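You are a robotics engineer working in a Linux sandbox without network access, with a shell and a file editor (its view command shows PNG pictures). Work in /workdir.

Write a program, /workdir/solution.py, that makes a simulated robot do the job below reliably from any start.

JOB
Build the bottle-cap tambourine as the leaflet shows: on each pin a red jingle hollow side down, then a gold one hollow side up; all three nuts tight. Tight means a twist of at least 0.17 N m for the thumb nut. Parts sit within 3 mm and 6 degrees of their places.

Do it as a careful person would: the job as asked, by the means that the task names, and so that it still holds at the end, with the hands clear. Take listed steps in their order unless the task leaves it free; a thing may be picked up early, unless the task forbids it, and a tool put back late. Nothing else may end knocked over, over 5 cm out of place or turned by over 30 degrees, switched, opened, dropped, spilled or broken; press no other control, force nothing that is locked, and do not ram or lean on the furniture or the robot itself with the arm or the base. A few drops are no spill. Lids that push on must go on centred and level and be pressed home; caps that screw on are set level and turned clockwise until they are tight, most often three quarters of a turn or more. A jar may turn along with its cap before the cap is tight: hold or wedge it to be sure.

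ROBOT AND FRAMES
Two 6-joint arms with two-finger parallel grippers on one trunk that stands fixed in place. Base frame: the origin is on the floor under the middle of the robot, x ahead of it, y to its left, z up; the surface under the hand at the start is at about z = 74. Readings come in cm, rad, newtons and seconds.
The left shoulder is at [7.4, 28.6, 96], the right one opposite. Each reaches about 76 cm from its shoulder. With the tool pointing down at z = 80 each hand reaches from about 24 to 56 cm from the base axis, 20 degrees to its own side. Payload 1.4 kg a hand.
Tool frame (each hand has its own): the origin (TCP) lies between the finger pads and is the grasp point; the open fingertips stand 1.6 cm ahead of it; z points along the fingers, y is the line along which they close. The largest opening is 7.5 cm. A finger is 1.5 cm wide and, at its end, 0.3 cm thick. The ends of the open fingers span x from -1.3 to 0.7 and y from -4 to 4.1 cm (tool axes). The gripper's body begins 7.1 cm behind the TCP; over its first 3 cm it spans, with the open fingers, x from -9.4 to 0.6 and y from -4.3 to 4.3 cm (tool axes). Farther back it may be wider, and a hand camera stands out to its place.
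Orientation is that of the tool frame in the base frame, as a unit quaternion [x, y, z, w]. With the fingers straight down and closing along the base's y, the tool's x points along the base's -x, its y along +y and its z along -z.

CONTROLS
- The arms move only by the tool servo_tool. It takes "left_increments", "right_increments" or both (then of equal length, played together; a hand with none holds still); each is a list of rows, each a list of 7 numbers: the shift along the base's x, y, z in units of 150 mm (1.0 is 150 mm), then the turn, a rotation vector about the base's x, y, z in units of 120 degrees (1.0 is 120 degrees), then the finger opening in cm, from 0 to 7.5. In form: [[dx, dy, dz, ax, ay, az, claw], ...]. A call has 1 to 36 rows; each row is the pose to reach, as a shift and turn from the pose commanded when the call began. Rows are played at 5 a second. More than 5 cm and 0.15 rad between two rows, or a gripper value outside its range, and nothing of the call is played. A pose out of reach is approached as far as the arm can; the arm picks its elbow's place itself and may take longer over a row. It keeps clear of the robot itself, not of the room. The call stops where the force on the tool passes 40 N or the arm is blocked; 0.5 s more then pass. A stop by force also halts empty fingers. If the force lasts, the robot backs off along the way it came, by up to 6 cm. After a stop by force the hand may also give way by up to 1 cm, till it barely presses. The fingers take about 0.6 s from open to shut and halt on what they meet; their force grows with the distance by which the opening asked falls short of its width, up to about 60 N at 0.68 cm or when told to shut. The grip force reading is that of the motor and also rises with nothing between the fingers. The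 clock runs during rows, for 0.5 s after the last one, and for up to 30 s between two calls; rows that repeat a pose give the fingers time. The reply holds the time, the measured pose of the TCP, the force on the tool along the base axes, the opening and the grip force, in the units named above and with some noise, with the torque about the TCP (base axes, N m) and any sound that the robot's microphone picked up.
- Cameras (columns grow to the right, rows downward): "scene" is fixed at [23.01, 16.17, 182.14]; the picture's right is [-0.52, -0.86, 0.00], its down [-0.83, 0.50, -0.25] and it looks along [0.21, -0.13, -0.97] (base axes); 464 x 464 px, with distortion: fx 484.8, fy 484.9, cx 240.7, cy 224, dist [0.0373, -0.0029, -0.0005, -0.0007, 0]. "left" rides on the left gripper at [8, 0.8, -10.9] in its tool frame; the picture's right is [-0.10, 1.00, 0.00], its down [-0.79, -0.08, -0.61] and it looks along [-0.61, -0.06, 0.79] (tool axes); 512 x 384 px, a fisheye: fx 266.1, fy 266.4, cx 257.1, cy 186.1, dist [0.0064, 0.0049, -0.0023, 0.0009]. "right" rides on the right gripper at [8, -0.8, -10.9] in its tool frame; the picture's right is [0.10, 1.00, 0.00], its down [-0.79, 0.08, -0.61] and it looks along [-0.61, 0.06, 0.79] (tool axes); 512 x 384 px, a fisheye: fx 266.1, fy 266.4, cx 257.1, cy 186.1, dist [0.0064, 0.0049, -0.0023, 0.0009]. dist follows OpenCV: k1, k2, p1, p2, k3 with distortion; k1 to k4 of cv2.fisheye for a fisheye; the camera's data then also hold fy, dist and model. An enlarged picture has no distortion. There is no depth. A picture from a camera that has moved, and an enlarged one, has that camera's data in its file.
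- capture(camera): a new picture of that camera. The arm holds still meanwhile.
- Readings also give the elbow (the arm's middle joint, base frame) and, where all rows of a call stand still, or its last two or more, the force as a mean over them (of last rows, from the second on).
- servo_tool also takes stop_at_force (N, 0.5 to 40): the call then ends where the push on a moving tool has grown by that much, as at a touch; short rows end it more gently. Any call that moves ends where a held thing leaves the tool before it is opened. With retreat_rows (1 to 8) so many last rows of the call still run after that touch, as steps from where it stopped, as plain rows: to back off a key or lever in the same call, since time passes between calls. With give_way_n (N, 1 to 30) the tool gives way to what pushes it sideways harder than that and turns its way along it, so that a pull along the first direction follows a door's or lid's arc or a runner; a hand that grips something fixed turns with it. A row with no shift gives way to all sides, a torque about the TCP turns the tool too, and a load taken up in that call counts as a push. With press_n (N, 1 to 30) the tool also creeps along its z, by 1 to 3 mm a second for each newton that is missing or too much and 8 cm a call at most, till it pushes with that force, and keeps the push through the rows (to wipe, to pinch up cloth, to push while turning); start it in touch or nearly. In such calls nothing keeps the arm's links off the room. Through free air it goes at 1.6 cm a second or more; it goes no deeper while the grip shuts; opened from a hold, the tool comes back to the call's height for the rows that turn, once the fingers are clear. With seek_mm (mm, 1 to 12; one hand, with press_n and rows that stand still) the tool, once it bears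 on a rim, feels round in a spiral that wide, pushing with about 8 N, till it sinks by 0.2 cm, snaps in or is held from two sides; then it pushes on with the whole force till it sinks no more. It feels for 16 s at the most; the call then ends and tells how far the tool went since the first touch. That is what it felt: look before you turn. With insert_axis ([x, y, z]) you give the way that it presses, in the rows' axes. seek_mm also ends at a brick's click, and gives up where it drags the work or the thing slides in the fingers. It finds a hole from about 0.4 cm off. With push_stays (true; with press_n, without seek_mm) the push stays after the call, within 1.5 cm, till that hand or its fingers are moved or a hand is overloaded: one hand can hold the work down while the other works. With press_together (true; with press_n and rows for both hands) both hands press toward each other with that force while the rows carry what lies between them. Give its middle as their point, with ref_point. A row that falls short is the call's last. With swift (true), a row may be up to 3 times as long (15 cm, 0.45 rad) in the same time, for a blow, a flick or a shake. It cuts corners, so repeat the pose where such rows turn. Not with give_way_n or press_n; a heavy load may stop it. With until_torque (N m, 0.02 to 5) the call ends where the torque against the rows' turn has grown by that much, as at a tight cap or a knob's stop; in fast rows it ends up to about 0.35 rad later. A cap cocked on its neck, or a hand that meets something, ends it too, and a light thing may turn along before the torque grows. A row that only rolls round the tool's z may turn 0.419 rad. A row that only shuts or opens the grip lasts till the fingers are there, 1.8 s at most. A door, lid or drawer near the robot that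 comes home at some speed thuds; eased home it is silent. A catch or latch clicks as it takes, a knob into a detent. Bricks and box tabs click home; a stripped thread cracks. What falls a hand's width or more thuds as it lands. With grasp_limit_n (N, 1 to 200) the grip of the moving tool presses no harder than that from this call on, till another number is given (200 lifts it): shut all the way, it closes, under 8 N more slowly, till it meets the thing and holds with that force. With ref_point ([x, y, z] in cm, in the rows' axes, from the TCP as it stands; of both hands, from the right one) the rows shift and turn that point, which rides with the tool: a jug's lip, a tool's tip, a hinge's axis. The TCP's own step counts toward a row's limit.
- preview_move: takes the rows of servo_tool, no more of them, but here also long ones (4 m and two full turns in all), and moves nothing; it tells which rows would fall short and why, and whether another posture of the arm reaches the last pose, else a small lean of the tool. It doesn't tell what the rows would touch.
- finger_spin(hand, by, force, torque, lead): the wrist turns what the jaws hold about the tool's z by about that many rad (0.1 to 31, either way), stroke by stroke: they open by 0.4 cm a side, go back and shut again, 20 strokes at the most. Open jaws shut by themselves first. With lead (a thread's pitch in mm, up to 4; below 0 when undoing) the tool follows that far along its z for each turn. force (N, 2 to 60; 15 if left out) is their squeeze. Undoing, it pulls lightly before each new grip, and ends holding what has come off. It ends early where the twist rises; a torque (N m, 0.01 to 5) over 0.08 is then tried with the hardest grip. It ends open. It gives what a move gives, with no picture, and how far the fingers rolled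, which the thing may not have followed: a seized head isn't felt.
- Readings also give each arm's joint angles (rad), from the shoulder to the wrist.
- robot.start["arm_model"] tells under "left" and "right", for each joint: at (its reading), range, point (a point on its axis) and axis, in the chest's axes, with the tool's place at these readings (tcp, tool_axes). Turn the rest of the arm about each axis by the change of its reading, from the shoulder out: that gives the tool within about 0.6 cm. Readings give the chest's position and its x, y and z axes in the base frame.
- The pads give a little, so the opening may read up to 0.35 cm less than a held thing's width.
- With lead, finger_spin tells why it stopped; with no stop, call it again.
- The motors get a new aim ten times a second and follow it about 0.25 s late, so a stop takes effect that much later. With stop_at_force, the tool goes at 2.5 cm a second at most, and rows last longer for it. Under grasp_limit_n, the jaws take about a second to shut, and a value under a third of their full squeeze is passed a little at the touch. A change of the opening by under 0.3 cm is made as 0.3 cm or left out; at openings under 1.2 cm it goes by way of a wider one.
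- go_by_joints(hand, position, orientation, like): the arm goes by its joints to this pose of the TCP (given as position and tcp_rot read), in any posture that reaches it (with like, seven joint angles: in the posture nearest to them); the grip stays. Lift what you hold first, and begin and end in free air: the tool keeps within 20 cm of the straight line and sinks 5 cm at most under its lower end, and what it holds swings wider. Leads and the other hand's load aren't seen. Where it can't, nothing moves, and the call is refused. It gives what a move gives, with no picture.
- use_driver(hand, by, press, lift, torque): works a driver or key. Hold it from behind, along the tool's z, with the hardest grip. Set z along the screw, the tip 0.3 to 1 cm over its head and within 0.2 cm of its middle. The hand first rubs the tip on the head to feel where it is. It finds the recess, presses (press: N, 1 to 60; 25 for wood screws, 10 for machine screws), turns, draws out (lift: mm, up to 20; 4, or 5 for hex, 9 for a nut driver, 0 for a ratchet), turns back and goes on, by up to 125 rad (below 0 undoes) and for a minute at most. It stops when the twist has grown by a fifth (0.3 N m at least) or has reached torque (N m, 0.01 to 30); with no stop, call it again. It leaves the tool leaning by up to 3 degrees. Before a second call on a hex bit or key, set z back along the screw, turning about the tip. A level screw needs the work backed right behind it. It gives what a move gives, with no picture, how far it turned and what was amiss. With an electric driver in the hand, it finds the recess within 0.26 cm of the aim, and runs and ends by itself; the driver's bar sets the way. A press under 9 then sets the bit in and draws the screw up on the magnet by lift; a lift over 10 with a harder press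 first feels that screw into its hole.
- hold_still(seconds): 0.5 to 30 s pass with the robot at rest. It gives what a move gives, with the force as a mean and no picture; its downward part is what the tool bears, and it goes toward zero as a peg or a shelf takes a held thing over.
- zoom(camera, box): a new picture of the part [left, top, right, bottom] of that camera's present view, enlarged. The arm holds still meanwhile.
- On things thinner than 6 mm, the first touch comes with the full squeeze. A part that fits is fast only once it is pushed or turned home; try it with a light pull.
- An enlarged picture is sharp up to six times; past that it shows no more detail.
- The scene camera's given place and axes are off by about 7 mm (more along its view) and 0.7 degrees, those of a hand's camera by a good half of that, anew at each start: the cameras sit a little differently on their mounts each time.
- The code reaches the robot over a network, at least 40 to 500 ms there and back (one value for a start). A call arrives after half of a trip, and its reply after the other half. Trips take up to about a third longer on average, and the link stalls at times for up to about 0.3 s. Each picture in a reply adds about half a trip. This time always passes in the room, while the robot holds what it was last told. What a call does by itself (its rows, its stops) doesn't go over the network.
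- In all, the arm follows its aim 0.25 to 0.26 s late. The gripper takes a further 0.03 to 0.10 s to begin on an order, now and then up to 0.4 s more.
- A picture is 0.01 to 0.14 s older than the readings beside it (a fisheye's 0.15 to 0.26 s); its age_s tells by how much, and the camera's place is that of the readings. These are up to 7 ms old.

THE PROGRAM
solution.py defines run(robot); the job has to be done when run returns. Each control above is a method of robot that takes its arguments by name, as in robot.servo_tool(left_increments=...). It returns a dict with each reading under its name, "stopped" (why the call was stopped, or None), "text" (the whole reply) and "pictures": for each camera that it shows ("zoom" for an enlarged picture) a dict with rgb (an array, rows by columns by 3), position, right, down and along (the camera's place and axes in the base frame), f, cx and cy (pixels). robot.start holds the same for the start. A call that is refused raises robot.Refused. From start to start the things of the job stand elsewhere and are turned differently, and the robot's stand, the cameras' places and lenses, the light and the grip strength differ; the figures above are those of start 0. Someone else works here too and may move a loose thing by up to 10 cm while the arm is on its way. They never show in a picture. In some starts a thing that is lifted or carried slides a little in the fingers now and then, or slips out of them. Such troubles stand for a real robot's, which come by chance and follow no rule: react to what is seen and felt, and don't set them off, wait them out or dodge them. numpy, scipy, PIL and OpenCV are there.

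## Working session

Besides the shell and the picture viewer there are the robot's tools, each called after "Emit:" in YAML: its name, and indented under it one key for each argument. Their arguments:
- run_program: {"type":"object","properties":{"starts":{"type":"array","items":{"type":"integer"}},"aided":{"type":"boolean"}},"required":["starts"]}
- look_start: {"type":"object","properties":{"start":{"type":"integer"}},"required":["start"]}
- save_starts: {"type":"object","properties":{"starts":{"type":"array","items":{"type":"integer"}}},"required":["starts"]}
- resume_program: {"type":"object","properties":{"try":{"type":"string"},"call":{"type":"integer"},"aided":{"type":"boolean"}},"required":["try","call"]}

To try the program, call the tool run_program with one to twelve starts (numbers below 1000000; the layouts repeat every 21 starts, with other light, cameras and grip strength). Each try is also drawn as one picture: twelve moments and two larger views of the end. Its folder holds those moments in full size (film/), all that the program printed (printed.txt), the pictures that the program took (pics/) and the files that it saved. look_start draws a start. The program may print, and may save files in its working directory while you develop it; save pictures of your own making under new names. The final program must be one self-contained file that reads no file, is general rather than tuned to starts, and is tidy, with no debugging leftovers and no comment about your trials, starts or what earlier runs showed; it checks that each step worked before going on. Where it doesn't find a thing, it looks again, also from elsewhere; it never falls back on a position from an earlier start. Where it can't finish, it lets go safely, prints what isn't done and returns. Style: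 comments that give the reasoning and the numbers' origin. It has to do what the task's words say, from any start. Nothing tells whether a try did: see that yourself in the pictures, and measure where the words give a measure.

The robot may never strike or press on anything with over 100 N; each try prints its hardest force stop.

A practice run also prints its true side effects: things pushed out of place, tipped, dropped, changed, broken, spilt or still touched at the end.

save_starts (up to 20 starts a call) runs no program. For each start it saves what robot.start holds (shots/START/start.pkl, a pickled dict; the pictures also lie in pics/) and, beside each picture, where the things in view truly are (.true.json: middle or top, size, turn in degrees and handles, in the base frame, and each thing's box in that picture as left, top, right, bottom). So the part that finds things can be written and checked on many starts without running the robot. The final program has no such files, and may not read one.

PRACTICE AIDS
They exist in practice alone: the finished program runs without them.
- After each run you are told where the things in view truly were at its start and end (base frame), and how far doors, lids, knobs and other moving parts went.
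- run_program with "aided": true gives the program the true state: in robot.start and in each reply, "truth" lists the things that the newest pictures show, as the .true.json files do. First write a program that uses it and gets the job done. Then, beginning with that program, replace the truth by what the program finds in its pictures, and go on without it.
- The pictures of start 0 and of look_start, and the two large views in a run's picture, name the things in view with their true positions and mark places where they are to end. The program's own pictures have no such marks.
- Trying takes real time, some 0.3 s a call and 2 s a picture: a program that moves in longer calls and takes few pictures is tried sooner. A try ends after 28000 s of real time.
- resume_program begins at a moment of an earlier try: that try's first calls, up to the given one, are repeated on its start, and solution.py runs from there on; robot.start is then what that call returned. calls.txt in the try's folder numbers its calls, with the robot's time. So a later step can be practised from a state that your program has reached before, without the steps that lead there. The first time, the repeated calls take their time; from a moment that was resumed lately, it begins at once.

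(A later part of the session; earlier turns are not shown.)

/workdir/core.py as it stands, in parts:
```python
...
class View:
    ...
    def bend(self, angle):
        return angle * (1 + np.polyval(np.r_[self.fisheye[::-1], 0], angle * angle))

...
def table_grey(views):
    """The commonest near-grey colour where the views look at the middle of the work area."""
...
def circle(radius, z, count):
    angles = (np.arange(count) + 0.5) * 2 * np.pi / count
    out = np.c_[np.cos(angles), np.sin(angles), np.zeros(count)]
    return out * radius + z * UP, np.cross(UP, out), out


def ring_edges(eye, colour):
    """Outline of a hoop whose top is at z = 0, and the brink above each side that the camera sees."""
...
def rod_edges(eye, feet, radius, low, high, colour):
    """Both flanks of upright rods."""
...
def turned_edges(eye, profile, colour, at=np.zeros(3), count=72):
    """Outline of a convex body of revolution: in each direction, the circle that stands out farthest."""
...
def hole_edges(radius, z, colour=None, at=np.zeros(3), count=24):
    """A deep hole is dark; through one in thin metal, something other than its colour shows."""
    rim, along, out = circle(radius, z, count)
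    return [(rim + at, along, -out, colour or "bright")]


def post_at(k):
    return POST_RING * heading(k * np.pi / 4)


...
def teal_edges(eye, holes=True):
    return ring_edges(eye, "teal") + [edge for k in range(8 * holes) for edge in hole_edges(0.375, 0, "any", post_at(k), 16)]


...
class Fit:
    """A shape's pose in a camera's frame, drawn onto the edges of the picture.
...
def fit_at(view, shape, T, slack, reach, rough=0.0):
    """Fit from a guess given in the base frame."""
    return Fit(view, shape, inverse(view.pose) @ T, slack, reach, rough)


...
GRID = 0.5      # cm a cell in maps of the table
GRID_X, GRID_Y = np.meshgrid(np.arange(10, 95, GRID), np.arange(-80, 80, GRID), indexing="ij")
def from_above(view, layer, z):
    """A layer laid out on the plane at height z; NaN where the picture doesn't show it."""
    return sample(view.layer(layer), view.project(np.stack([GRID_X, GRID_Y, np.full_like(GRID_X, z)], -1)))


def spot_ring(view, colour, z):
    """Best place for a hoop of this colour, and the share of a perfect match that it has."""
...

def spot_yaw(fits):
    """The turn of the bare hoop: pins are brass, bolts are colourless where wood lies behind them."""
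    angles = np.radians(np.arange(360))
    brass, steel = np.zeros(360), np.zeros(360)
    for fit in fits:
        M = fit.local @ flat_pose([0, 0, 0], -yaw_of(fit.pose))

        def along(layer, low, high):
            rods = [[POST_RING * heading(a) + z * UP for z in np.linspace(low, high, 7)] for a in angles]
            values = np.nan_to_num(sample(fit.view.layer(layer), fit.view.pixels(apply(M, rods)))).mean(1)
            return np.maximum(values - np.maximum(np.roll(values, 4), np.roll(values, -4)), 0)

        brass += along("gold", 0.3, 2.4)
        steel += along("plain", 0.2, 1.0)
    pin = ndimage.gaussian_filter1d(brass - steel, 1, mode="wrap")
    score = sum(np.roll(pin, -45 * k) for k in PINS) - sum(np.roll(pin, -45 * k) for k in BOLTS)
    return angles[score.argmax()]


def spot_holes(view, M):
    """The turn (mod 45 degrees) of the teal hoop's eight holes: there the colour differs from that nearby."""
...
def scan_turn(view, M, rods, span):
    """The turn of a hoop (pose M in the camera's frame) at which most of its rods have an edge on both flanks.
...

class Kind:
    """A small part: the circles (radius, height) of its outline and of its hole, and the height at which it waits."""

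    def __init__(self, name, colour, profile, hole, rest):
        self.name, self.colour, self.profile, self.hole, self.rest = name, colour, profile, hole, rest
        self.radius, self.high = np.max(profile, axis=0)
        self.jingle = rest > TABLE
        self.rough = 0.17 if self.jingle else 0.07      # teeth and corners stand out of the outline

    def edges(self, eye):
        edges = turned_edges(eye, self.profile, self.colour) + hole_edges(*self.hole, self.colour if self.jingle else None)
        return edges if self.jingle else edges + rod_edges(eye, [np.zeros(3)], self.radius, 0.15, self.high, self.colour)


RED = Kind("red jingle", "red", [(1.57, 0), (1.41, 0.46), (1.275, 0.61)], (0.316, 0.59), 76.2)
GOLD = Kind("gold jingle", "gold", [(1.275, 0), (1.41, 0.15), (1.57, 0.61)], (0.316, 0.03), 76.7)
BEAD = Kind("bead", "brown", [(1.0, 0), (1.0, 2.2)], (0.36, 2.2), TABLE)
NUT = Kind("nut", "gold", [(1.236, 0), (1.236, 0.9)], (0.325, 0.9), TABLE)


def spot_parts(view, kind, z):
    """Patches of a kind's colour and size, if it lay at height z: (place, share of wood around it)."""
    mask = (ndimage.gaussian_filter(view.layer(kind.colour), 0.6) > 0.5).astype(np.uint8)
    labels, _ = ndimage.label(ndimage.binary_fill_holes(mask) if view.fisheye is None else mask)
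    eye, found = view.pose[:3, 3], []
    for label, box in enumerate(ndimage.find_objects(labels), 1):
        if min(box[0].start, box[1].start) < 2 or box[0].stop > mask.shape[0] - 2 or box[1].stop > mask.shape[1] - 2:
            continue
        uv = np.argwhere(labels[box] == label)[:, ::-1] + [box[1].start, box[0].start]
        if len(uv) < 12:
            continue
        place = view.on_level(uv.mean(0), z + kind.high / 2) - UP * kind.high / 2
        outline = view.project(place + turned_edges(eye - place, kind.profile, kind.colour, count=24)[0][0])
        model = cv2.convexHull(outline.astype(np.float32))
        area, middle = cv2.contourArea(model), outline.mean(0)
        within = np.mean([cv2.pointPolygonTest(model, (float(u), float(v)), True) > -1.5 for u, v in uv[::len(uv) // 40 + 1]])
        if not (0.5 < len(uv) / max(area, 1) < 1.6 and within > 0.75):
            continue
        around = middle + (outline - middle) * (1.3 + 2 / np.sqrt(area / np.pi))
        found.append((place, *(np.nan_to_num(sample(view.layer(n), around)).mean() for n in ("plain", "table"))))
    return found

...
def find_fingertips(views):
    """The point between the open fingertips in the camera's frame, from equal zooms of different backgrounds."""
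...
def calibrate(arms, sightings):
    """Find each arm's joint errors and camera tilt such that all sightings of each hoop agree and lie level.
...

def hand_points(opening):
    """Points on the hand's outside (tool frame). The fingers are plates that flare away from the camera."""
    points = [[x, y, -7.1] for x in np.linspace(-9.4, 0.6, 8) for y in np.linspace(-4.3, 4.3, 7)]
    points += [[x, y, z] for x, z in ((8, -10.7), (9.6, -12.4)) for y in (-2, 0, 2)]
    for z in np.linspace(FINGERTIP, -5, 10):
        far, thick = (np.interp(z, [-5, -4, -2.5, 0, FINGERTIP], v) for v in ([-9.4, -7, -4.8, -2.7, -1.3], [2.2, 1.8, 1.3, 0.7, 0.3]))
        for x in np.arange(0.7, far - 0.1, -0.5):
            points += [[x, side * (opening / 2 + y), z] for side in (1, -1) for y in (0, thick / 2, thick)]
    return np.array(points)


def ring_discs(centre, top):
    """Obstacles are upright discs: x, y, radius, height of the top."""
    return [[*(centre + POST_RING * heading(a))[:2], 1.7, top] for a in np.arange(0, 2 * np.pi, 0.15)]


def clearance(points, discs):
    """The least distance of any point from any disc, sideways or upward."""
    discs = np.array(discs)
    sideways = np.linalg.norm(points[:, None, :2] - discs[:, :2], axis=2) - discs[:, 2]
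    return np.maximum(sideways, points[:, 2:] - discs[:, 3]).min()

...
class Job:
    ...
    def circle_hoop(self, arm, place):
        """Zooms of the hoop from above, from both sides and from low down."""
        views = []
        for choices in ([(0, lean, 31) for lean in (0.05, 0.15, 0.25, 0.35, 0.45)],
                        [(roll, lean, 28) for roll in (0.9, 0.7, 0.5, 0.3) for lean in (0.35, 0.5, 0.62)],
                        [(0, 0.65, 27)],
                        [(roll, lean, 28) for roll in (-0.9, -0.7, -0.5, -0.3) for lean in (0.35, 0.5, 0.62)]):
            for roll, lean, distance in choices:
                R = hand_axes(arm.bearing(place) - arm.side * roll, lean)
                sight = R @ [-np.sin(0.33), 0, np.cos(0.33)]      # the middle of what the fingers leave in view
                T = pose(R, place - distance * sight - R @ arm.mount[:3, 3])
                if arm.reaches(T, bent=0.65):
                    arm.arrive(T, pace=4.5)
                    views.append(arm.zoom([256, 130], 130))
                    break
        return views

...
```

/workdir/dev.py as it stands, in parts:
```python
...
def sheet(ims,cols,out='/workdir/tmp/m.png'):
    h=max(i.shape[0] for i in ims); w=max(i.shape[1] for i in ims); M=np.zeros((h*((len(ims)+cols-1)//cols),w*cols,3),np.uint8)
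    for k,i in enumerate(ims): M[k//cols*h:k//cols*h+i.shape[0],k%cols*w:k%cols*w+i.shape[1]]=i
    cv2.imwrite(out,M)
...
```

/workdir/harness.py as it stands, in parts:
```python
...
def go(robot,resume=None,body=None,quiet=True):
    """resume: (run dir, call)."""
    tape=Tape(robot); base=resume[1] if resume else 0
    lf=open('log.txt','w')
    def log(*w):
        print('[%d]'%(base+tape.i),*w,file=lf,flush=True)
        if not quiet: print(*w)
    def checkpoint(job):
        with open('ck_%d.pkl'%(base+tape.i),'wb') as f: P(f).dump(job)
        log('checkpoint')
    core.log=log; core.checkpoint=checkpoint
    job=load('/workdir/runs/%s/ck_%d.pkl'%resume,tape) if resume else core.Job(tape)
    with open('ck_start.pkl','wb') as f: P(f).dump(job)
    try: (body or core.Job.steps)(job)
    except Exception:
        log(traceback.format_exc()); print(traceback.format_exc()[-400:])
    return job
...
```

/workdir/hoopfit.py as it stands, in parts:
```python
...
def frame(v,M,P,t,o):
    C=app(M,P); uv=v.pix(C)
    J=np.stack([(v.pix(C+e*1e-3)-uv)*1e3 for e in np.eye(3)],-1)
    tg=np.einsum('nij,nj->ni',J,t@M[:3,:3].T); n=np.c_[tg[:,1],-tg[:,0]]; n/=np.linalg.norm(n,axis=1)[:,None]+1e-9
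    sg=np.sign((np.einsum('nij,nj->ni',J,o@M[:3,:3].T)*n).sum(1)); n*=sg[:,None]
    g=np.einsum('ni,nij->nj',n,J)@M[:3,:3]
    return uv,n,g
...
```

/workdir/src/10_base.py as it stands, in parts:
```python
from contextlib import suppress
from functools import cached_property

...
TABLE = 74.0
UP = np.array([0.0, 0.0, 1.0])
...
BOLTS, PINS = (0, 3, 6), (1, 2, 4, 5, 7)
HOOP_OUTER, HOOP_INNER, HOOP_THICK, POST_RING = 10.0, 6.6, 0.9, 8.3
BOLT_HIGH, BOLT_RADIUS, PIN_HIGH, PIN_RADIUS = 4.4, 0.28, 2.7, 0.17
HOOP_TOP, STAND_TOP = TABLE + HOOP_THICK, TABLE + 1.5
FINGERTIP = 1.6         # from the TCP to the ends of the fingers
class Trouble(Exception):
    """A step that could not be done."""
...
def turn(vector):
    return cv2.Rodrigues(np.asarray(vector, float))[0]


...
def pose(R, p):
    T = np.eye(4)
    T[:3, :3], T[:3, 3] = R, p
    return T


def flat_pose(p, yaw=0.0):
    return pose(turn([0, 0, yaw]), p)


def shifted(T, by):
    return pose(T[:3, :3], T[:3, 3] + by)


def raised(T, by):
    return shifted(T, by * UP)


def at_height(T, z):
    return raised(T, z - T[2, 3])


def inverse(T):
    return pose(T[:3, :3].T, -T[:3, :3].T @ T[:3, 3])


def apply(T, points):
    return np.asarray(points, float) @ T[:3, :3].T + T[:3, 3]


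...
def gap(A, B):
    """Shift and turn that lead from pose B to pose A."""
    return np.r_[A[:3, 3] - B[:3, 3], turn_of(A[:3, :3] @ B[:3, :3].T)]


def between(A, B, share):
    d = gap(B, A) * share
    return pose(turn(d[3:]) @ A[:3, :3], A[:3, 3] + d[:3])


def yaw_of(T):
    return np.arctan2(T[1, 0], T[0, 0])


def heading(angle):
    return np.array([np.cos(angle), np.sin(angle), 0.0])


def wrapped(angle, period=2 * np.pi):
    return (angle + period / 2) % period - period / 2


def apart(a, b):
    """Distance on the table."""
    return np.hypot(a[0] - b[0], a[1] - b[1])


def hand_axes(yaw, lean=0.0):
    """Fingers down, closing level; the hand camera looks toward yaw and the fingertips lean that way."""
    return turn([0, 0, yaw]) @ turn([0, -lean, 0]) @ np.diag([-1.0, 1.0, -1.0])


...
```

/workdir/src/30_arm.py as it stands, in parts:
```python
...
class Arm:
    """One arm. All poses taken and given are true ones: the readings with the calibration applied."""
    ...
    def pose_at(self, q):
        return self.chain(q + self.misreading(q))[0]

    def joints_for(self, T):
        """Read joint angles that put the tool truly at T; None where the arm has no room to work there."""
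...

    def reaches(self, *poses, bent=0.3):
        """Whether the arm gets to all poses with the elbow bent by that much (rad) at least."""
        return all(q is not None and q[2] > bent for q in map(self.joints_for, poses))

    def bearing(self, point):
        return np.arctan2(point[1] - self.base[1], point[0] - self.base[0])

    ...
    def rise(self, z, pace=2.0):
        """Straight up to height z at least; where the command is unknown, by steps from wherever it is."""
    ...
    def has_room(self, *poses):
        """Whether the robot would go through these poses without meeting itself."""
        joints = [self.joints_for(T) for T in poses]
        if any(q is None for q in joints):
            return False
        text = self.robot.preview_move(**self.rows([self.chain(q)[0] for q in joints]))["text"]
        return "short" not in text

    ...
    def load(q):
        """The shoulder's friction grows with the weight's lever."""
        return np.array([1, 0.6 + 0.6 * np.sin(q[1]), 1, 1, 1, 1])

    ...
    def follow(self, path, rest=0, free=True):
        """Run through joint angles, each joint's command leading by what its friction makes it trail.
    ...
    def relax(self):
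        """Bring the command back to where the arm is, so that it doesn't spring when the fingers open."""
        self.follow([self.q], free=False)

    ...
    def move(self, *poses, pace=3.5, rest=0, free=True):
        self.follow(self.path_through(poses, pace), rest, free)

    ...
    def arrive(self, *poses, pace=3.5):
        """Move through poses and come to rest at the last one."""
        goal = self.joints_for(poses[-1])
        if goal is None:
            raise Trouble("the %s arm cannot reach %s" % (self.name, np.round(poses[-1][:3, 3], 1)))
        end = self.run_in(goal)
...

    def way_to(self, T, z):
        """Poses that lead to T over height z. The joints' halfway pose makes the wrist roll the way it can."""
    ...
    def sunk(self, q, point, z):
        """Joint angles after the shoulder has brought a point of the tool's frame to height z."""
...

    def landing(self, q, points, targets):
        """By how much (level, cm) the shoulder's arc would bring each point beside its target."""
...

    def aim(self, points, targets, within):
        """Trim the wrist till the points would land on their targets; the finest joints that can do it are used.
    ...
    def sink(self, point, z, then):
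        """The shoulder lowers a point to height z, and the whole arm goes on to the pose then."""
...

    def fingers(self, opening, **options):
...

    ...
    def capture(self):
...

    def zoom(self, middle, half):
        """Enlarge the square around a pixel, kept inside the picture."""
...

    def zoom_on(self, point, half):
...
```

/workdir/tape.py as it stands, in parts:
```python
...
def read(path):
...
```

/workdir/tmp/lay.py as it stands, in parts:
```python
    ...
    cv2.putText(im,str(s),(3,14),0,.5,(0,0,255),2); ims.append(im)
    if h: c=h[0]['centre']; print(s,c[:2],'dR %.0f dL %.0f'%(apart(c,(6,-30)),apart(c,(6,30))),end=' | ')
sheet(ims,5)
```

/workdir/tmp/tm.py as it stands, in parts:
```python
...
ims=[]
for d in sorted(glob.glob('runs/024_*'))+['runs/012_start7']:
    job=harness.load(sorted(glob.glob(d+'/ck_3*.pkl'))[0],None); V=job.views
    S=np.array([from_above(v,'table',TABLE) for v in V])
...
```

View /workdir/tmp/m.png

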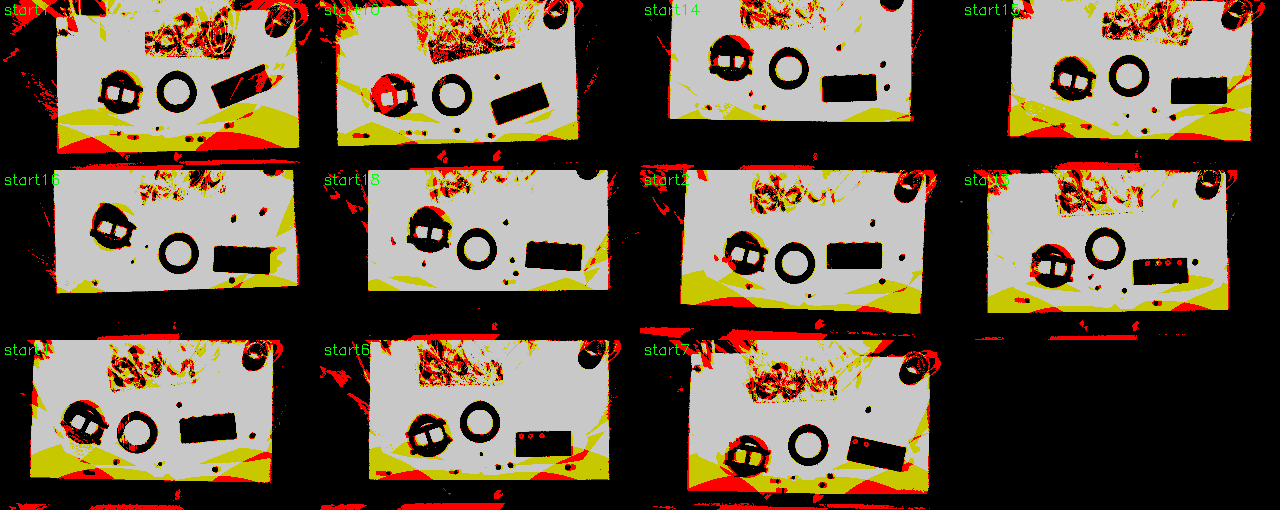

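```bash
cd /workdir && rm src/40_job.py && cat > src/40_bench.py <<'EOF'

# ---------------------------------------------------------------- what lies where

TEAL_TOP = STAND_TOP + HOOP_THICK
CAP = BEAD.high + HOOP_THICK        # the fitted teal hoop's top over the pinned hoop's
SEAT = {RED: 0.0, GOLD: RED.high, BEAD: 0.0, NUT: CAP}      # where a fitted part's underside is, over the hoop
POSTS = {RED: PINS, GOLD: PINS, BEAD: BOLTS, NUT: BOLTS}


def merged(places, within=2.5):
    """Middles of clusters, the most often seen first."""
    groups = []
    for place in places:
        near = [g for g in groups if apart(np.mean(g, axis=0), place) < within]
        near[0].append(place) if near else groups.append([place])
    return [np.median(g, axis=0) for g in sorted(groups, key=len, reverse=True)]


def cells_near(places, radius):
    return np.any([np.hypot(GRID_X - p[0], GRID_Y - p[1]) < radius for p in places] or [GRID_X < 0], axis=0)


class Bench:
    """What is known of the things on the table, and the looking that keeps it true."""

    def __init__(self, robot):
        self.arms = self.left, self.right = Arm(robot, "left"), Arm(robot, "right")
        self.hoop = self.teal = None        # poses of the two hoops' tops
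        self.capped = False                 # whether the teal hoop is on
        self.loose = {kind: [] for kind in POSTS}       # where the parts that still wait stand
        self.fitted = {kind: [] for kind in POSTS}      # the posts that have theirs
        self.pegs, self.stand = [], None

    def other(self, arm):
        return self.left if arm is self.right else self.right

    # -- the whole table

    def outlook(self, arm, radius, inward, lean):
        bearing = -arm.side * inward
        return pose(hand_axes(bearing, lean), np.r_[(arm.base + radius * heading(bearing))[:2], 95])

    def park(self, arm):
        """Out of the other arm's way and view."""
        T = self.outlook(arm, 27, -0.45, 0.15)
        if np.abs(gap(T, arm.pose)).max() > 1.5:
            arm.move(*arm.way_to(T, 86), pace=4.5)

    def sweep(self, arm):
        """Wide pictures of the arm's half of the table."""
        self.park(self.other(arm))
        views = []
        for outlook in ((29, -0.3, 0.15), (38, -0.2, 0.42), (38, 0.25, 0.42), (27, 0.6, 0.0)):
            T = self.outlook(arm, *outlook)
            arm.arrive(*([T] if views else arm.way_to(T, 86)), pace=4.5)
            views.append(arm.capture())
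        return views

    def circle_hoop(self, arm, place):
        """Zooms of the hoop from above, from both sides and from low down."""
        views = []
        for choices in ([(0, lean, 31) for lean in (0.05, 0.15, 0.25, 0.35, 0.45, 0.55)],
                        [(roll, lean, 28) for roll in (0.9, 0.7, 0.5, 0.3) for lean in (0.35, 0.5, 0.62)],
                        [(0, 0.65, 27), (0, 0.7, 34)],
                        [(roll, lean, 28) for roll in (-0.9, -0.7, -0.5, -0.3) for lean in (0.35, 0.5, 0.62)]):
            for roll, lean, distance in choices:
                R = hand_axes(arm.bearing(place) - arm.side * roll, lean)
                sight = R @ [-np.sin(0.33), 0, np.cos(0.33)]      # the middle of what the fingers leave in view
                T = pose(R, place - distance * sight - R @ arm.mount[:3, 3])
                if arm.reaches(T, bent=0.65):
                    arm.arrive(T, pace=4.5)
                    views.append(arm.zoom([256, 130], 130))
                    break
        return views

    def sight_rings(self, views, colour, z):
        """Fits of a hoop of this colour, in those pictures that show one."""
        spots = [(view, *spot_ring(view, colour, z)) for view in views]
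        fits = [fit_at(view, lambda eye: ring_edges(eye, colour), flat_pose(place), [3, 3, 2, 0.08, 0.08, 1e-3], 1.5)
                for view, place, match in spots if match > 0.35]
        return [fit for fit in fits if fit.share > 0.55]

    def survey(self):
        """Find everything, and calibrate the arms on the two hoops."""
        views, rings = [], {HOOP_TOP: [], TEAL_TOP: []}
        for arm in self.arms:
            wide = self.sweep(arm)
            arm.grey = table_grey(wide)
            rings[HOOP_TOP] += self.sight_rings(wide, "wood", HOOP_TOP)
            rings[TEAL_TOP] += self.sight_rings(wide, "teal", TEAL_TOP)
            if not rings[HOOP_TOP]:
                raise Trouble("the pinned hoop is not in sight")
            zooms = self.circle_hoop(arm, max(rings[HOOP_TOP], key=lambda fit: fit.share).pose[:3, 3])
            arm.fingertips = find_fingertips(zooms)
            rings[HOOP_TOP] += self.sight_rings(zooms, "wood", HOOP_TOP)
            views += wide
        misfits = calibrate(self.arms, rings)
        log("misfits", misfits.round(1))
        self.place_hoop([fit for fit in rings[HOOP_TOP] if fit.view.fisheye is None])
        self.take_stock(views)

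    def place_hoop(self, fits):
        if not fits:
            raise Trouble("the pinned hoop is not in sight")
        self.hoop = flat_pose([*np.median([fit.pose[:2, 3] for fit in fits], axis=0), HOOP_TOP], spot_yaw(fits, self.capped))
        log("hoop", self.hoop[:3, 3], "%.0f" % np.degrees(wrapped(yaw_of(self.hoop) + np.pi / 4)))

    def look_around(self):
        """Find everything anew, after something was not where or as it should be."""
        if self.hoop is None:
            return self.survey()
        views = [view for arm in self.arms for view in self.sweep(arm)]
        colour, z = ("teal", HOOP_TOP + CAP) if self.capped else ("wood", HOOP_TOP)
        places = [fit.pose[:3, 3] for fit in self.sight_rings(views, colour, z)] or [self.hoop[:3, 3]]
        self.place_hoop(self.sight_rings(self.circle_hoop(self.right, np.median(places, axis=0)), colour, z))
        self.take_stock(views)

    def take_stock(self, views):
        """The teal hoop, the loose parts and the bare table, from wide pictures."""
        self.views = views  # DEV
        if not self.capped:
            fits = self.sight_rings(views, "teal", TEAL_TOP)
            if not fits:
                raise Trouble("the teal hoop is not in sight")
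            x, y, z = np.median([fit.pose[:3, 3] for fit in fits], axis=0)
            self.teal = flat_pose([x, y, TEAL_TOP if self.stand is None or z > HOOP_TOP + 0.75 else HOOP_TOP])
            self.stand = self.teal[:3, 3] if self.teal[2, 3] > HOOP_TOP else self.stand
            log("teal", self.teal[:3, 3], z)
        for kind in POSTS:
            missing = len(POSTS[kind]) - len(self.fitted[kind])
            self.loose[kind] = merged(place for view in views for place in self.waiting(view, kind))[:missing]
            log(kind.name, np.round(self.loose[kind], 1).reshape(-1, 3)[:, :2].tolist())
        self.pegs += self.loose[RED] + self.loose[GOLD]
        self.map_table(views)

    def waiting(self, view, kind):
        """Places of the loose parts of a kind. Jingles wait over the wooden tray, the rest on the bare table."""
        return [place for place, plain, _ in spot_parts(view, kind, kind.rest)
                if (plain < 0.75) == kind.jingle and min(apart(place, arm.base) for arm in self.arms) < 80
                and apart(place, self.hoop[:3, 3]) > HOOP_OUTER + 1]

    def map_table(self, views):
        """How far each spot is from anything that stays (edge, tray, stand, leaflet), and those things as discs."""
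        bare = sum(np.nan_to_num(from_above(view, "table", TABLE)) > 0.5 for view in views) >= 2
        top = ndimage.binary_fill_holes(bare)
        movable = cells_near([self.hoop[:3, 3]], HOOP_OUTER + 1.2 + 2 * self.capped) | cells_near(self.loose[BEAD] + self.loose[NUT], 2.8)
        bare |= movable & ndimage.binary_closing(top, iterations=5)
        taken = ndimage.binary_opening(~bare, np.ones((3, 3)))      # specks under 1.5 cm are dirt or grain
        self.room = ndimage.distance_transform_edt(np.pad(~taken, 1))[1:-1, 1:-1] * GRID
        low = cells_near(self.pegs, 7) | cells_near([self.stand], 15)
        x, y, things, low = (a[::3, ::3] for a in (GRID_X, GRID_Y, taken & (top | low), low))
        self.low_things = [[a, b, 0.9, STAND_TOP - 0.2] for a, b in zip(x[things & low], y[things & low])]
        self.tall_things = [[a, b, 2.0, TABLE + 30] for a, b in zip(x[things & ~low], y[things & ~low])]

    def room_at(self, places):
        cells = (np.asarray(places)[..., :2] - [GRID_X[0, 0], GRID_Y[0, 0]]) / GRID
        return ndimage.map_coordinates(self.room, np.moveaxis(np.atleast_2d(cells), -1, 0), order=1)

    def post_discs(self, hoop):
        discs = []
        for k in range(8):
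            x, y, _ = apply(hoop, post_at(k))
            discs += [[x, y, 0.3, HOOP_TOP + (PIN_HIGH if k in PINS else BOLT_HIGH)]]
            discs += [[x, y, kind.radius, HOOP_TOP + SEAT[kind] + kind.high] for kind in POSTS if k in self.fitted[kind]]
        return discs

    def obstacles(self, but=None, hoop=True):
        """All that a hand has to keep clear of, except the part at the place but."""
        discs = self.low_things + [[*p[:2], kind.radius, p[2] + kind.high] for kind in POSTS for p in self.loose[kind] if p is not but]
        if not self.capped and but is not self.teal:
            discs += ring_discs(self.teal[:3, 3], self.teal[2, 3])
        if hoop:
            discs += ring_discs(self.hoop[:3, 3], HOOP_TOP + CAP * self.capped) + self.post_discs(self.hoop)
        return discs

    # -- from close by

    def rods(self):
        """The stretches of the posts that still show: (post, radius, from, to), heights over the hoop."""
        if self.capped:
            return [(k, BOLT_RADIUS, CAP + 0.1, BOLT_HIGH - 0.15) for k in BOLTS if k not in self.fitted[NUT]]
        return ([(k, BOLT_RADIUS, 2.4 if k in self.fitted[BEAD] else 0.2, BOLT_HIGH - 0.15) for k in BOLTS] +
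                [(k, PIN_RADIUS, 0.2 + 0.65 * sum(k in self.fitted[j] for j in (RED, GOLD)), PIN_HIGH - 0.15) for k in PINS])

    def body_edges(self, eye):
        if self.capped:
            return [(points + CAP * UP, *rest) for points, *rest in teal_edges(eye - CAP * UP, holes=False)]
        return ring_edges(eye, "wood")

    def hoop_edges(self, eye):
        return self.body_edges(eye) + [flank for k, *rod in self.rods() for flank in rod_edges(eye, [post_at(k)], *rod, "any")]

    def refit_hoop(self, view, reach=0.7, span=0.12, least=0.3):
        """The hoop's pose as this picture shows it, free of the arm's errors."""
        ring = fit_at(view, self.body_edges, self.hoop, [1, 1, 0.3, 0.005, 0.005, 1e-3], reach)
        if ring.share < least:
            raise Trouble("the hoop is not where it was")
        if self.capped:     # only a wide picture shows enough of the holes
            angle, margin = wrapped(spot_holes(view, ring.local @ flat_pose(CAP * UP)), np.pi / 4), view.fisheye is not None
        else:
            angle, margin = scan_turn(view, ring.local, self.rods(), span)
        fit = Fit(view, self.hoop_edges, ring.local @ flat_pose([0, 0, 0], angle * (margin > 0.5)), [0.1, 0.1, 0.1, 0.002, 0.002, 0.005], 0.1)
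        log("   hoop", gap(fit.pose, self.hoop)[:3], np.degrees(gap(fit.pose, self.hoop)[3:]), "share %.2f margin %.1f" % (ring.share, margin))
        self.hoop = flat_pose([*fit.pose[:2, 3], HOOP_TOP], yaw_of(fit.pose))
        return fit.pose

    def turn_to_match(self, k, place):
        """Correct the hoop's turn by where its post k was seen."""
        x, y, _ = place - self.hoop[:3, 3]
        self.hoop = flat_pose(self.hoop[:3, 3], np.arctan2(y, x) - k * np.pi / 4)

    def tip_of(self, arm, k):
        """The tip of post k as the arm's camera sees it now, and the picture."""
        view = arm.zoom_on(apply(self.hoop, post_at(k) + 2 * UP), 125)
        tip = apply(self.refit_hoop(view), post_at(k) + UP * (PIN_HIGH if k in PINS else BOLT_HIGH))
        if self.capped:     # the teal hoop has play on the bolts
            fit = fit_at(view, bolt_end_edges, flat_pose(tip), [0.3, 0.3, 0.01, 1e-3, 1e-3, 1e-3], 0.4)
            log("   bolt", fit.pose[:3, 3] - tip, "share %.2f" % fit.share)
            if fit.share < 0.3:
                raise Trouble("the bolt's end is not in sight")
            tip = fit.pose[:3, 3]
            self.turn_to_match(k, tip)
        return tip, view

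    def find_part(self, arm, kind, place, within=2.6):
        """Where the part that was near place stands now."""
        view = arm.zoom_on(place + kind.high * UP, 70)
        places = [p for p, *_ in spot_parts(view, kind, place[2]) if apart(p, place) < within]
        guess = min(places, key=lambda p: apart(p, place), default=place)
        fit = fit_at(view, kind.edges, flat_pose(guess), [1, 1, 0.15, 0.01, 0.01, 1e-3], 0.5, kind.rough)
        log("   found", kind.name, len(places), fit.pose[:3, 3] - place, "share %.2f" % fit.share)
        if fit.share < 0.4:
            raise Trouble("no %s stands at %s" % (kind.name, np.round(place[:2])))
        return fit.pose[:3, 3]

    def held_part(self, arm, kind, guess):
        """The part's pose in the tool's frame."""
        view = arm.zoom_on(apply(arm.pose @ guess, kind.high / 2 * UP), 46)
        fit = Fit(view, kind.edges, inverse(arm.mount) @ guess, [0.5, 0.5, 0.3, 0.03, 0.03, 1e-3], 0.5, kind.rough)
        held = arm.mount @ fit.local
        log("   held", gap(held, guess)[:3], np.degrees(gap(held, guess)[3:]), "share %.2f" % fit.share)
        if fit.share < 0.35:
            raise Trouble("the %s is not in the fingers as it should be" % kind.name)
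        return held

    def find_teal(self, view, guess, reach):
        """The teal hoop's pose in the camera's frame, turned so that post 0 is one of its holes."""
        ring = Fit(view, lambda eye: teal_edges(eye, False), guess, [1, 1, 0.5, 0.03, 0.03, 1e-3], reach)
        if ring.share < 0.35:
            raise Trouble("the teal hoop is not where it should be")
        angle = wrapped(spot_holes(view, ring.local), np.pi / 4)
        fit = Fit(view, teal_edges, ring.local @ flat_pose([0, 0, 0], angle), [0.1, 0.1, 0.1, 0.01, 0.01, 0.02], 0.15)
        log("   teal", gap(fit.local, guess)[:3], np.degrees(angle), "share %.2f %.2f" % (ring.share, fit.share))
        return fit.local
EOF
cat > src/50_job.py <<'EOF'

# ---------------------------------------------------------------- the job

CARRY = 83.0            # TCP height at which a held part clears the bolts by a finger's breadth
NEAR = 28.0             # nearer to the trunk than this x, a hand may meet the robot itself
LEANS = (0.0, 0.1, 0.2, 0.3, 0.4, 0.5, 0.58, 0.66, -0.15, -0.3)    # rad; leaning the fingers outward adds up to 16 cm of reach
RING_WIDTH = HOOP_OUTER - HOOP_INNER


class Stance:
    """One way for a hand to hold a part that stands at some place."""

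    def __init__(self, arm, lean, yaw, T, cost):
        self.arm, self.lean, self.yaw, self.pose, self.cost = arm, lean, yaw, T, cost

    @cached_property
    def roomy(self):
        T = self.pose
        return T[0, 3] > NEAR or self.arm.has_room(at_height(T, CARRY), shifted(T, [-0.7, 0, 0]))


def ring_grips(leans):
    """Hand poses in a ring's frame (origin on its top): across its width, midway between two posts."""
    for lean in leans:
        for k in np.arange(8) + 0.5:
            for way in (1, -1):
                R = hand_axes(k * np.pi / 4 + way * np.pi / 2, lean)
                # The fingertips span x from -1.3 to 0.7; their lowest corner stays just over the ring's underside.
                yield lean, pose(R, post_at(k) + (np.sin(lean) - 0.78) * UP - R @ [-0.3, 0, FINGERTIP])


class Job(Bench):
    def __init__(self, robot):
        super().__init__(robot)
        self.carried = None                 # (kind, stance, pose in the tool's frame) of a part in a hand
        self.turned = dict.fromkeys(BOLTS, 0.0)     # rad that each nut has been screwed on
        self.tight = []

    # -- planning a carry

    def stances(self, kind, place, among=None):
        """The ways to hold a part at place. Small leans and rolls and a well bent elbow cost least."""
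        discs, hand, found = self.obstacles(place), hand_points(kind.opening), []
        for arm, lean in among or [(arm, lean) for arm in self.arms for lean in LEANS]:
            for roll in (0, 0.5, -0.5, 1, -1, 1.5, -1.5):
                yaw = arm.bearing(place) + roll
                T = kind.grip(place, yaw, lean)
                bent = arm.bend(T, at_height(T, CARRY))
                if bent > 0.35 and clearance(apply(T, hand), discs) > 0.15:
                    cost = abs(lean) + 0.4 * abs(roll) + 1.5 * max(0, 0.8 - bent)
                    found.append(Stance(arm, lean, yaw, T, cost + 2 * (clearance(apply(T, hand), self.tall_things) < 0)))
        return found

    def pair_up(self, firsts, lasts):
        """The cheapest two stances of one arm and one lean; with the lean kept, the part stays level."""
        pairs = [(a, b) for a in firsts for b in lasts if a.arm is b.arm and a.lean == b.lean]
        for a, b in sorted(pairs, key=lambda pair: pair[0].cost + pair[1].cost):
            self.park(self.other(a.arm))
            if a.roomy and b.roomy:
                return a, b

    def free_spots(self, near):
        """Places on the bare table, in easy reach and with room for the fingers, the nearest first."""
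        spots = np.stack([GRID_X, GRID_Y, np.full_like(GRID_X, TABLE)], -1)[::5, ::5][self.room[::5, ::5] > 3.5]
        discs = self.obstacles(near) + [[*self.hoop[:2, 3], HOOP_OUTER + 1, CARRY]]
        return sorted((p for p in spots if p[0] > NEAR and 25 < min(apart(p, arm.base) for arm in self.arms) < 46
                       and clearance(p[None] - 9 * UP, discs) > 4), key=lambda p: apart(p, near))

    # -- small parts

    def pick(self, kind, place, stance):
        arm = stance.arm
        log(kind.name, "from", place, arm.name, "lean", stance.lean, "roll %.1f" % (stance.yaw - arm.bearing(place)), "t", arm.reply["t"])
        arm.opening = kind.opening
        arm.arrive(*arm.way_to(raised(stance.pose, kind.high + 1.8), CARRY))
        seen = self.find_part(arm, kind, place)
        grip = kind.grip(seen, stance.yaw, stance.lean)
        arm.arrive(raised(grip, kind.high + 1.2), grip, pace=1.5)
        log("   grip off", gap(arm.pose, grip)[:3])
        arm.grip(15, 2 * kind.radius)
        self.loose[kind] = [p for p in self.loose[kind] if p is not place]
        self.carried = kind, stance, inverse(arm.pose) @ flat_pose(seen)
        arm.move(raised(arm.pose, 1.2), pace=0.5)       # slowly off the peg

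    def let_go(self):
        kind, stance, _ = self.carried
        stance.arm.fingers(kind.opening)
        self.carried = None

    def set_down(self, goal, stance):
        kind, _, held = self.carried
        arm, R = stance.arm, stance.pose[:3, :3]
        T = pose(R, goal - R @ held[:3, 3])
        arm.move(*arm.way_to(raised(T, 1.5), CARRY))
        arm.move(raised(T, -0.15), pace=0.5, free=False)
        self.let_go()
        arm.rise(CARRY)
        self.loose[kind].append(goal)

    def ferry(self, kind, place, suits):
        """Move a part to the nearest free spot that suits."""
        firsts = self.stances(kind, place)
        for spot in [spot for spot in self.free_spots(place) if suits(spot)][:25] if firsts else []:
            plan = self.pair_up(firsts, self.stances(kind, spot, {(a.arm, a.lean): 0 for a in firsts}))
            if plan:
                log("ferry to", spot)
                self.pick(kind, place, plan[0])
                return self.set_down(spot, plan[1])
        raise Trouble("no hand can move the %s at %s" % (kind.name, np.round(place[:2])))

    def thread(self, k, stance):
        """Bring the held part's hole onto post k. Returns the hand's pose with the hole at the post's tip."""
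        kind, first, held = self.carried
        arm, axes = stance.arm, stance.pose[:3, :3]
        tip = apply(self.hoop, post_at(k) + UP * (PIN_HIGH if k in PINS else BOLT_HIGH))
        for attempt in range(5):
            point = apply(held, kind.mouth * UP)
            q = arm.joints_for(pose(axes, tip - axes @ point))
            if q is None:
                break
            hover = arm.pose_at(arm.sunk(q, point, tip[2] + kind.radius + kind.mouth + 0.2))    # from there the tip shows
            arm.arrive(*arm.way_to(hover, CARRY))
            held = self.held_part(arm, kind, held)
            self.carried, point = (kind, first, held), apply(held, kind.mouth * UP)
            tip, _ = self.tip_of(arm, k)
            log("   miss", arm.landing(arm.q, [point], [tip]))
            for look in range(3):
                t = arm.reply["t"]
                good = arm.aim([point], [tip], 0.05)
                if not good:
                    break
                tip, _ = self.tip_of(arm, k)
                log("   aimed", "%.1f s" % (arm.reply["t"] - t), arm.landing(arm.q, [point], [tip]))
                if np.linalg.norm(arm.landing(arm.q, [point], [tip])) < 0.09:
                    break
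            if not good:
                continue
            R = arm.pose_at(arm.sunk(arm.q, point, tip[2]))[:3, :3]
            entry, depth = pose(R, tip - R @ point), 0.8 if kind is NUT else 1.2
            arm.sink(point, tip[2] - 0.5, raised(entry, -depth))
            log("   down", apply(arm.pose, point) - tip, arm.reply[arm.name + "_force"])
            if apply(arm.pose, point)[2] < tip[2] - depth / 3:      # a part that stands on the tip stays above it
                return entry
            log("   BLOCKED")
            arm.move(raised(arm.pose, 1.2), pace=0.6, free=False)
        raise Trouble("the %s does not go onto its post" % kind.name)

    def fit_part(self, kind, k):
        """Take a waiting part and put it on post k."""
        if not self.loose[kind]:
            raise Trouble("a %s is missing" % kind.name)
        self.bring_hoop_near()
        lasts = self.stances(kind, apply(self.hoop, post_at(k) + (SEAT[kind] + 0.5) * UP))
        place = min(self.loose[kind], key=lambda p: apart(p, self.hoop[:3, 3]))
        plan = self.pair_up(self.stances(kind, place), lasts)
        if not plan:
            among = {(b.arm, b.lean): 0 for b in lasts}
            self.ferry(kind, place, lambda spot: any(a.reaches(kind.grip(spot, a.bearing(spot), lean), bent=0.7) for a, lean in among))
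            place = self.loose[kind][-1]
            plan = self.pair_up(self.stances(kind, place), lasts)
        if not plan:
            raise Trouble("no hand can bring the %s to its post" % kind.name)
        arm = plan[0].arm
        self.pick(kind, place, plan[0])
        log("   to post", k, "roll %.1f" % (plan[1].yaw - arm.bearing(plan[1].pose[:3, 3])))
        entry = self.thread(k, plan[1])
        if kind is not NUT:     # let go about 0.5 cm over the seat
            arm.move(raised(entry, {RED: -1.4, GOLD: -1.6, BEAD: -3.9}[kind]), pace=0.5, free=False)
        self.let_go()
        arm.move(raised(entry, 1.0), pace=1.2, rest=1)
        seat = apply(self.hoop, post_at(k) + (SEAT[kind] + 0.5 * (kind is NUT)) * UP)
        self.find_part(arm, kind, seat, 0.8)
        self.fitted[kind].append(k)

    # -- the hoop as a whole

    def work_place(self):
        """Where the hoop should lie: the right hand serves all posts, and the left brings the teal hoop.

        Returns that place and the loose parts that stand in the way there.
        """
        here = self.hoop[:3, 3]
        parts = [(kind, p) for kind in POSTS for p in self.loose[kind] if p[2] < HOOP_TOP]
        need = min(HOOP_OUTER + 1, self.room_at(here)[0] - 0.3)
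        best = (np.inf, here, [])
        for goal in [here] + [np.array([x, y, HOOP_TOP]) for x in range(37, 56) for y in range(-15, 16)]:
            way = np.linspace(here, goal, 12)
            far = max(0, apart(goal, self.right.base) - 47) + max(0, apart(goal, self.left.base) - 54)
            cost = far + 0.1 * apart(goal, here) + 2 * (goal is not here)
            if cost < best[0] and self.room_at(way).min() > need:
                in_way = [(kind, p) for kind, p in parts if goal is not here and min(apart(p, w) for w in way[1:]) < HOOP_OUTER + 3]
                best = min(best, (cost + len(in_way), goal, in_way), key=lambda choice: choice[0])
        return best[1:]

    def bring_hoop_near(self):
        here = self.hoop[:3, 3]
        if self.settled is not None and apart(here, self.settled) < 3:
            return
        goal, in_way = self.work_place()
        log("work place", goal, len(in_way))
        for kind, place in in_way:
            self.ferry(kind, place, lambda spot: min(apart(spot, w) for w in np.linspace(here, goal, 12)) > HOOP_OUTER + 5)
        self.slide_hoop(flat_pose(goal, yaw_of(self.hoop)), 1.5, np.pi)
        self.settled = self.hoop[:3, 3]

    def slide_plan(self, goal):
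        """The arm and grip that take the hoop farthest toward goal, and the share of the way that they manage."""
        discs, plans = self.obstacles(hoop=False), []
        for lean, G in ring_grips((0, 0.25, 0.5)):
            G = raised(G, CAP * self.capped)
            if clearance(apply(self.hoop @ G, hand_points(RING_WIDTH + 0.3)), self.post_discs(self.hoop)) < 0:
                continue
            for arm in self.arms:
                done = 0
                for share in np.linspace(0, 1, 11):
                    T = between(self.hoop, goal, share) @ G
                    if T[0, 3] < NEAR or arm.bend(T, raised(T, 5)) < 0.5 or clearance(apply(T, hand_points(5)), discs) < 0.2:
                        break
                    done = share
                if done:
                    plans.append((done - 0.1 * lean + 0.02 * arm.bend(self.hoop @ G), arm, G, done))
        if not plans:
            raise Trouble("no hand can shift the hoop")
        return max(plans, key=lambda plan: plan[0])[1:]

    def slide_hoop(self, goal, near, angle):
        """Slide the hoop over the table by its rim, till it is within near (cm) and angle (rad) of goal."""
        for _ in range(6):
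            miss = gap(goal, self.hoop)
            if np.linalg.norm(miss[:2]) < near and abs(miss[5]) < angle:
                return
            arm, G, share = self.slide_plan(goal)
            log("slide", miss[:2], "%.0f" % np.degrees(miss[5]), arm.name, "share", share, "t", arm.reply["t"])
            self.park(self.other(arm))
            arm.opening = 5.0
            arm.arrive(*arm.way_to(raised(self.hoop @ G, 5), CARRY + 1))
            start = self.refit_hoop(arm.capture(), 1.0)
            start = flat_pose(start[:3, 3], yaw_of(start))
            arm.arrive(raised(start @ G, 2), start @ G, pace=1.5)
            arm.grip(30, RING_WIDTH)
            held = inverse(arm.pose) @ self.hoop
            way = [raised(between(start, goal, s) @ G, 0.1) for s in np.linspace(0, share, 12)[1:]]
            arm.move(*way, pace=2.0, free=False)
            arm.relax()
            slid = arm.pose @ held
            self.hoop = flat_pose([*slid[:2, 3], HOOP_TOP], yaw_of(slid))
            arm.fingers(5.0)
            arm.move(raised(arm.pose, 5), pace=1.5, rest=1)
            self.refit_hoop(arm.capture(), 1.0)
        raise Trouble("the hoop does not get to its place")

    # -- the teal hoop

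    def teal_grip(self, arm):
        """The grip on the teal hoop nearest to the arm."""
        grips = sorted((G for _, G in ring_grips([0])), key=lambda G: apart((self.teal @ G)[:3, 3], arm.base))
        for G in grips:
            T = self.teal @ G
            if (arm.bend(T, raised(T, 8)) > 0.4 and clearance(apply(T, hand_points(5)), self.obstacles(self.teal)) > 0
                    and (T[0, 3] > NEAR or arm.has_room(raised(T, 8), T))):
                return G
        raise Trouble("no hand can take the teal hoop")

    def take_teal(self, arm):
        """Lift the teal hoop; returns its pose in the tool's frame."""
        self.park(self.other(arm))
        arm.opening = 5.0
        for height in (6, 2):       # the first look shows its holes, between which it is taken
            G = self.teal_grip(arm)
            arm.arrive(*arm.way_to(raised(self.teal @ G, height), CARRY + 1))
            view = arm.capture()
            seen = view.pose @ self.find_teal(view, inverse(view.pose) @ self.teal, 1.0)
            self.teal = flat_pose([*seen[:2, 3], self.teal[2, 3]], yaw_of(seen))
        ring = flat_pose(seen[:3, 3], yaw_of(seen))
        arm.arrive(ring @ G, pace=1.5)
        arm.grip(200, RING_WIDTH)
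        held = inverse(arm.pose) @ ring
        arm.move(raised(arm.pose, 1.5), pace=0.5)
        arm.move(at_height(arm.pose, CARRY + 2), rest=1)
        was = held  # DEV
        held = arm.mount @ self.find_teal(arm.capture(), inverse(arm.mount) @ held, 0.6)
        log("   held", gap(held, was)[:3], np.degrees(gap(held, was)[3:]))
        return held

    def fit_teal(self):
        """Lower the teal hoop over all three bolts at once."""
        self.bring_hoop_near()
        arm = self.left
        log("teal t", arm.reply["t"])
        held = self.take_teal(arm)
        turns = sorted((held @ flat_pose([0, 0, 0], k * np.pi / 4) for k in range(8)),
                       key=lambda Z: apart((self.hoop @ inverse(Z))[:3, 3], arm.base))
        held = next((Z for Z in turns if arm.bend(*(raised(self.hoop @ inverse(Z), z) for z in (CAP, 9))) > 0.5), None)
        if held is None:
            raise Trouble("the teal hoop cannot be brought over the bolts")
        holes = [post_at(k) - HOOP_THICK * UP for k in BOLTS]
        H = self.hoop
        for attempt in range(5):
            entry = raised(flat_pose(H[:3, 3], yaw_of(H)) @ inverse(held), BOLT_HIGH + HOOP_THICK)
            hover = arm.pose_at(arm.sunk(arm.joints_for(entry), held[:3, 3], H[2, 3] + BOLT_HIGH + HOOP_THICK + 0.7))
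            arm.arrive(*arm.way_to(hover, CARRY + 2))
            for look in range(4):
                view = arm.capture()
                H = self.refit_hoop(view, least=0.15)
                held = arm.mount @ self.find_teal(view, inverse(arm.mount) @ held, 0.3)
                points, tips = apply(held, holes), apply(H, [post_at(k) + BOLT_HIGH * UP for k in BOLTS])
                miss = np.linalg.norm(arm.landing(arm.q, points, tips), axis=1).max()
                log("   miss", arm.landing(arm.q, points, tips).ravel(), "heights", (apply(arm.pose, points) - tips)[:, 2])
                if miss < 0.1 or miss > 0.3 or look == 3 or not arm.aim(points, tips, 0.07):
                    break
            if miss > 0.1:
                continue
            point, tip = points.mean(0), tips.mean(0)
            entry = arm.pose_at(arm.sunk(arm.q, point, tip[2]))
            arm.sink(point, tip[2] - 0.5, raised(entry, -1.2))
            view = arm.capture()
            seen = view.pose @ self.find_teal(view, inverse(arm.mount) @ held, 0.6)
            log("   down", (apply(arm.pose, points) - tips)[:, 2], (apply(seen, holes) - tips)[:, 2], arm.reply[arm.name + "_force"])
            if (apply(seen, holes) - tips)[:, 2].max() < -0.3:
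                break
            arm.move(raised(arm.pose, 1.5), pace=0.6, free=False)
        else:
            raise Trouble("the teal hoop does not go over the bolts")
        arm.move(raised(entry, -2.2), pace=0.4, free=False)
        arm.fingers(5.0)
        self.capped = True
        arm.move(raised(entry, 2), pace=1.2, rest=1)
        self.refit_hoop(arm.capture())

    # -- the nuts

    def face_bolt(self, k):
        """Turn the hoop so that bolt k is on the right arm's side, where the upright hand can roll freely."""
        self.bring_hoop_near()
        centre = self.hoop[:3, 3]
        side = self.right.bearing(centre) + np.pi + 0.4     # a little away from the left hand
        self.slide_hoop(flat_pose(centre, side - k * np.pi / 4), 3.0, 0.25)

    def hold_down(self, k):
        """The left fingertips press on the teal hoop opposite bolt k, the hand leaning away from the right one."""
        arm = self.left
        arm.opening = 0

        def touch(R):
            return pose(R, apply(self.hoop, post_at(k + 4) + CAP * UP) - R @ [-0.3, 0, FINGERTIP])

        for yaw in (0, 0.3, 0.6, 0.9):
            R = turn([0, 0, yaw]) @ turn([-0.7, 0, 0]) @ hand_axes(0)
            if arm.bend(touch(R), raised(touch(R), 5)) > 0.6:
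                break
        arm.arrive(*arm.way_to(raised(touch(R), 1), CARRY + 2))
        arm.move(raised(touch(R), -1.8), pace=0.5, free=False)      # the soft arm makes 7 N of that
        log("   hold", yaw, gap(arm.pose, touch(R))[:3], arm.reply["left_force"])
        if abs(gap(arm.pose, touch(R))[2]) > 0.8:
            raise Trouble("the left hand does not rest on the teal hoop")

    def screw_home(self, k):
        """Run the nut on bolt k down and tighten it, stroke by stroke."""
        arm, holding, idle = self.right, False, []
        self.face_bolt(k)
        self.park(self.left)
        nut = apply(self.hoop, post_at(k))
        yaw = arm.bearing(nut)

        def grip(roll):
            return NUT.grip(nut, yaw + roll, 0)

        def widest():
            for sweep in (1.8, 1.6, 1.4, 1.1, 0.8):
                if arm.bend(grip(0)) > 0.3 and arm.has_room(*(grip(r) for r in np.linspace(sweep, -sweep, 9))):
                    return sweep
            raise Trouble("the right hand has no room to turn the nut")

        arm.opening, sweep, roll = NUT.opening, None, 0.0
        while self.turned[k] < 12 * 2 * np.pi:
            turns = self.turned[k] / (2 * np.pi)
            nut[2] = HOOP_TOP + CAP + max(0, 0.55 - 0.1 * turns)        # it starts 5.5 mm up; the pitch is 1 mm
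            if sweep is None:
                arm.move(*arm.way_to(raised(grip(0), 1.5), CARRY))
                sweep = widest()
            if turns > 2 and not holding:       # only now: the press tips the teal hoop, which would lift a loose nut off
                self.hold_down(k)
                holding, sweep = True, widest()
            arm.move(*(raised(grip(r), 0.4) for r in np.linspace(roll, sweep, 10)), pace=4.3, rest=1)
            nut = self.find_part(arm, NUT, nut)
            arm.move(grip(sweep), pace=0.5)
            careful = turns > 4.2
            arm.grip(35 if careful else 12, 2 * NUT.radius)
            roll, twist = sweep, 0.0
            while roll > 0.01 - sweep and twist < TWIST:
                step = min(roll + sweep, 0.2 if twist > 0.12 else 0.5 if careful else sweep)
                arm.follow([arm.joints_for(grip(r)) for r in np.linspace(roll, roll - step, int(step / 0.11) + 3)[1:]], free=False)
                roll, self.turned[k] = roll - step, self.turned[k] + step
                torque = arm.reply["right_torque"][2]
                idle += [] if careful else [torque]
                twist = torque - np.median(idle or [0.1])
                log("      turns %.2f" % (self.turned[k] / 2 / np.pi), "twist %.2f" % twist, gap(arm.pose, grip(roll))[:3], arm.width)
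            arm.relax()
            arm.fingers(NUT.opening)
            if twist >= TWIST and careful:
                self.tight.append(k)
                log("TIGHT", k, "idle %.2f" % np.median(idle or [0.1]), "t", arm.reply["t"])
                break
        arm.rise(CARRY)
        self.left.rise(CARRY + 2)
        self.refit_hoop(arm.capture(), 1.5)
        if k not in self.tight:
            raise Trouble("the nut does not get tight")

    # -- all of it

    def next_step(self):
        """The leaflet's next step that is not done yet, as (what, how)."""
        if self.hoop is None:
            return "finding the parts", self.survey
        for kind in (RED, GOLD, BEAD):
            for k in POSTS[kind]:
                if k not in self.fitted[kind]:
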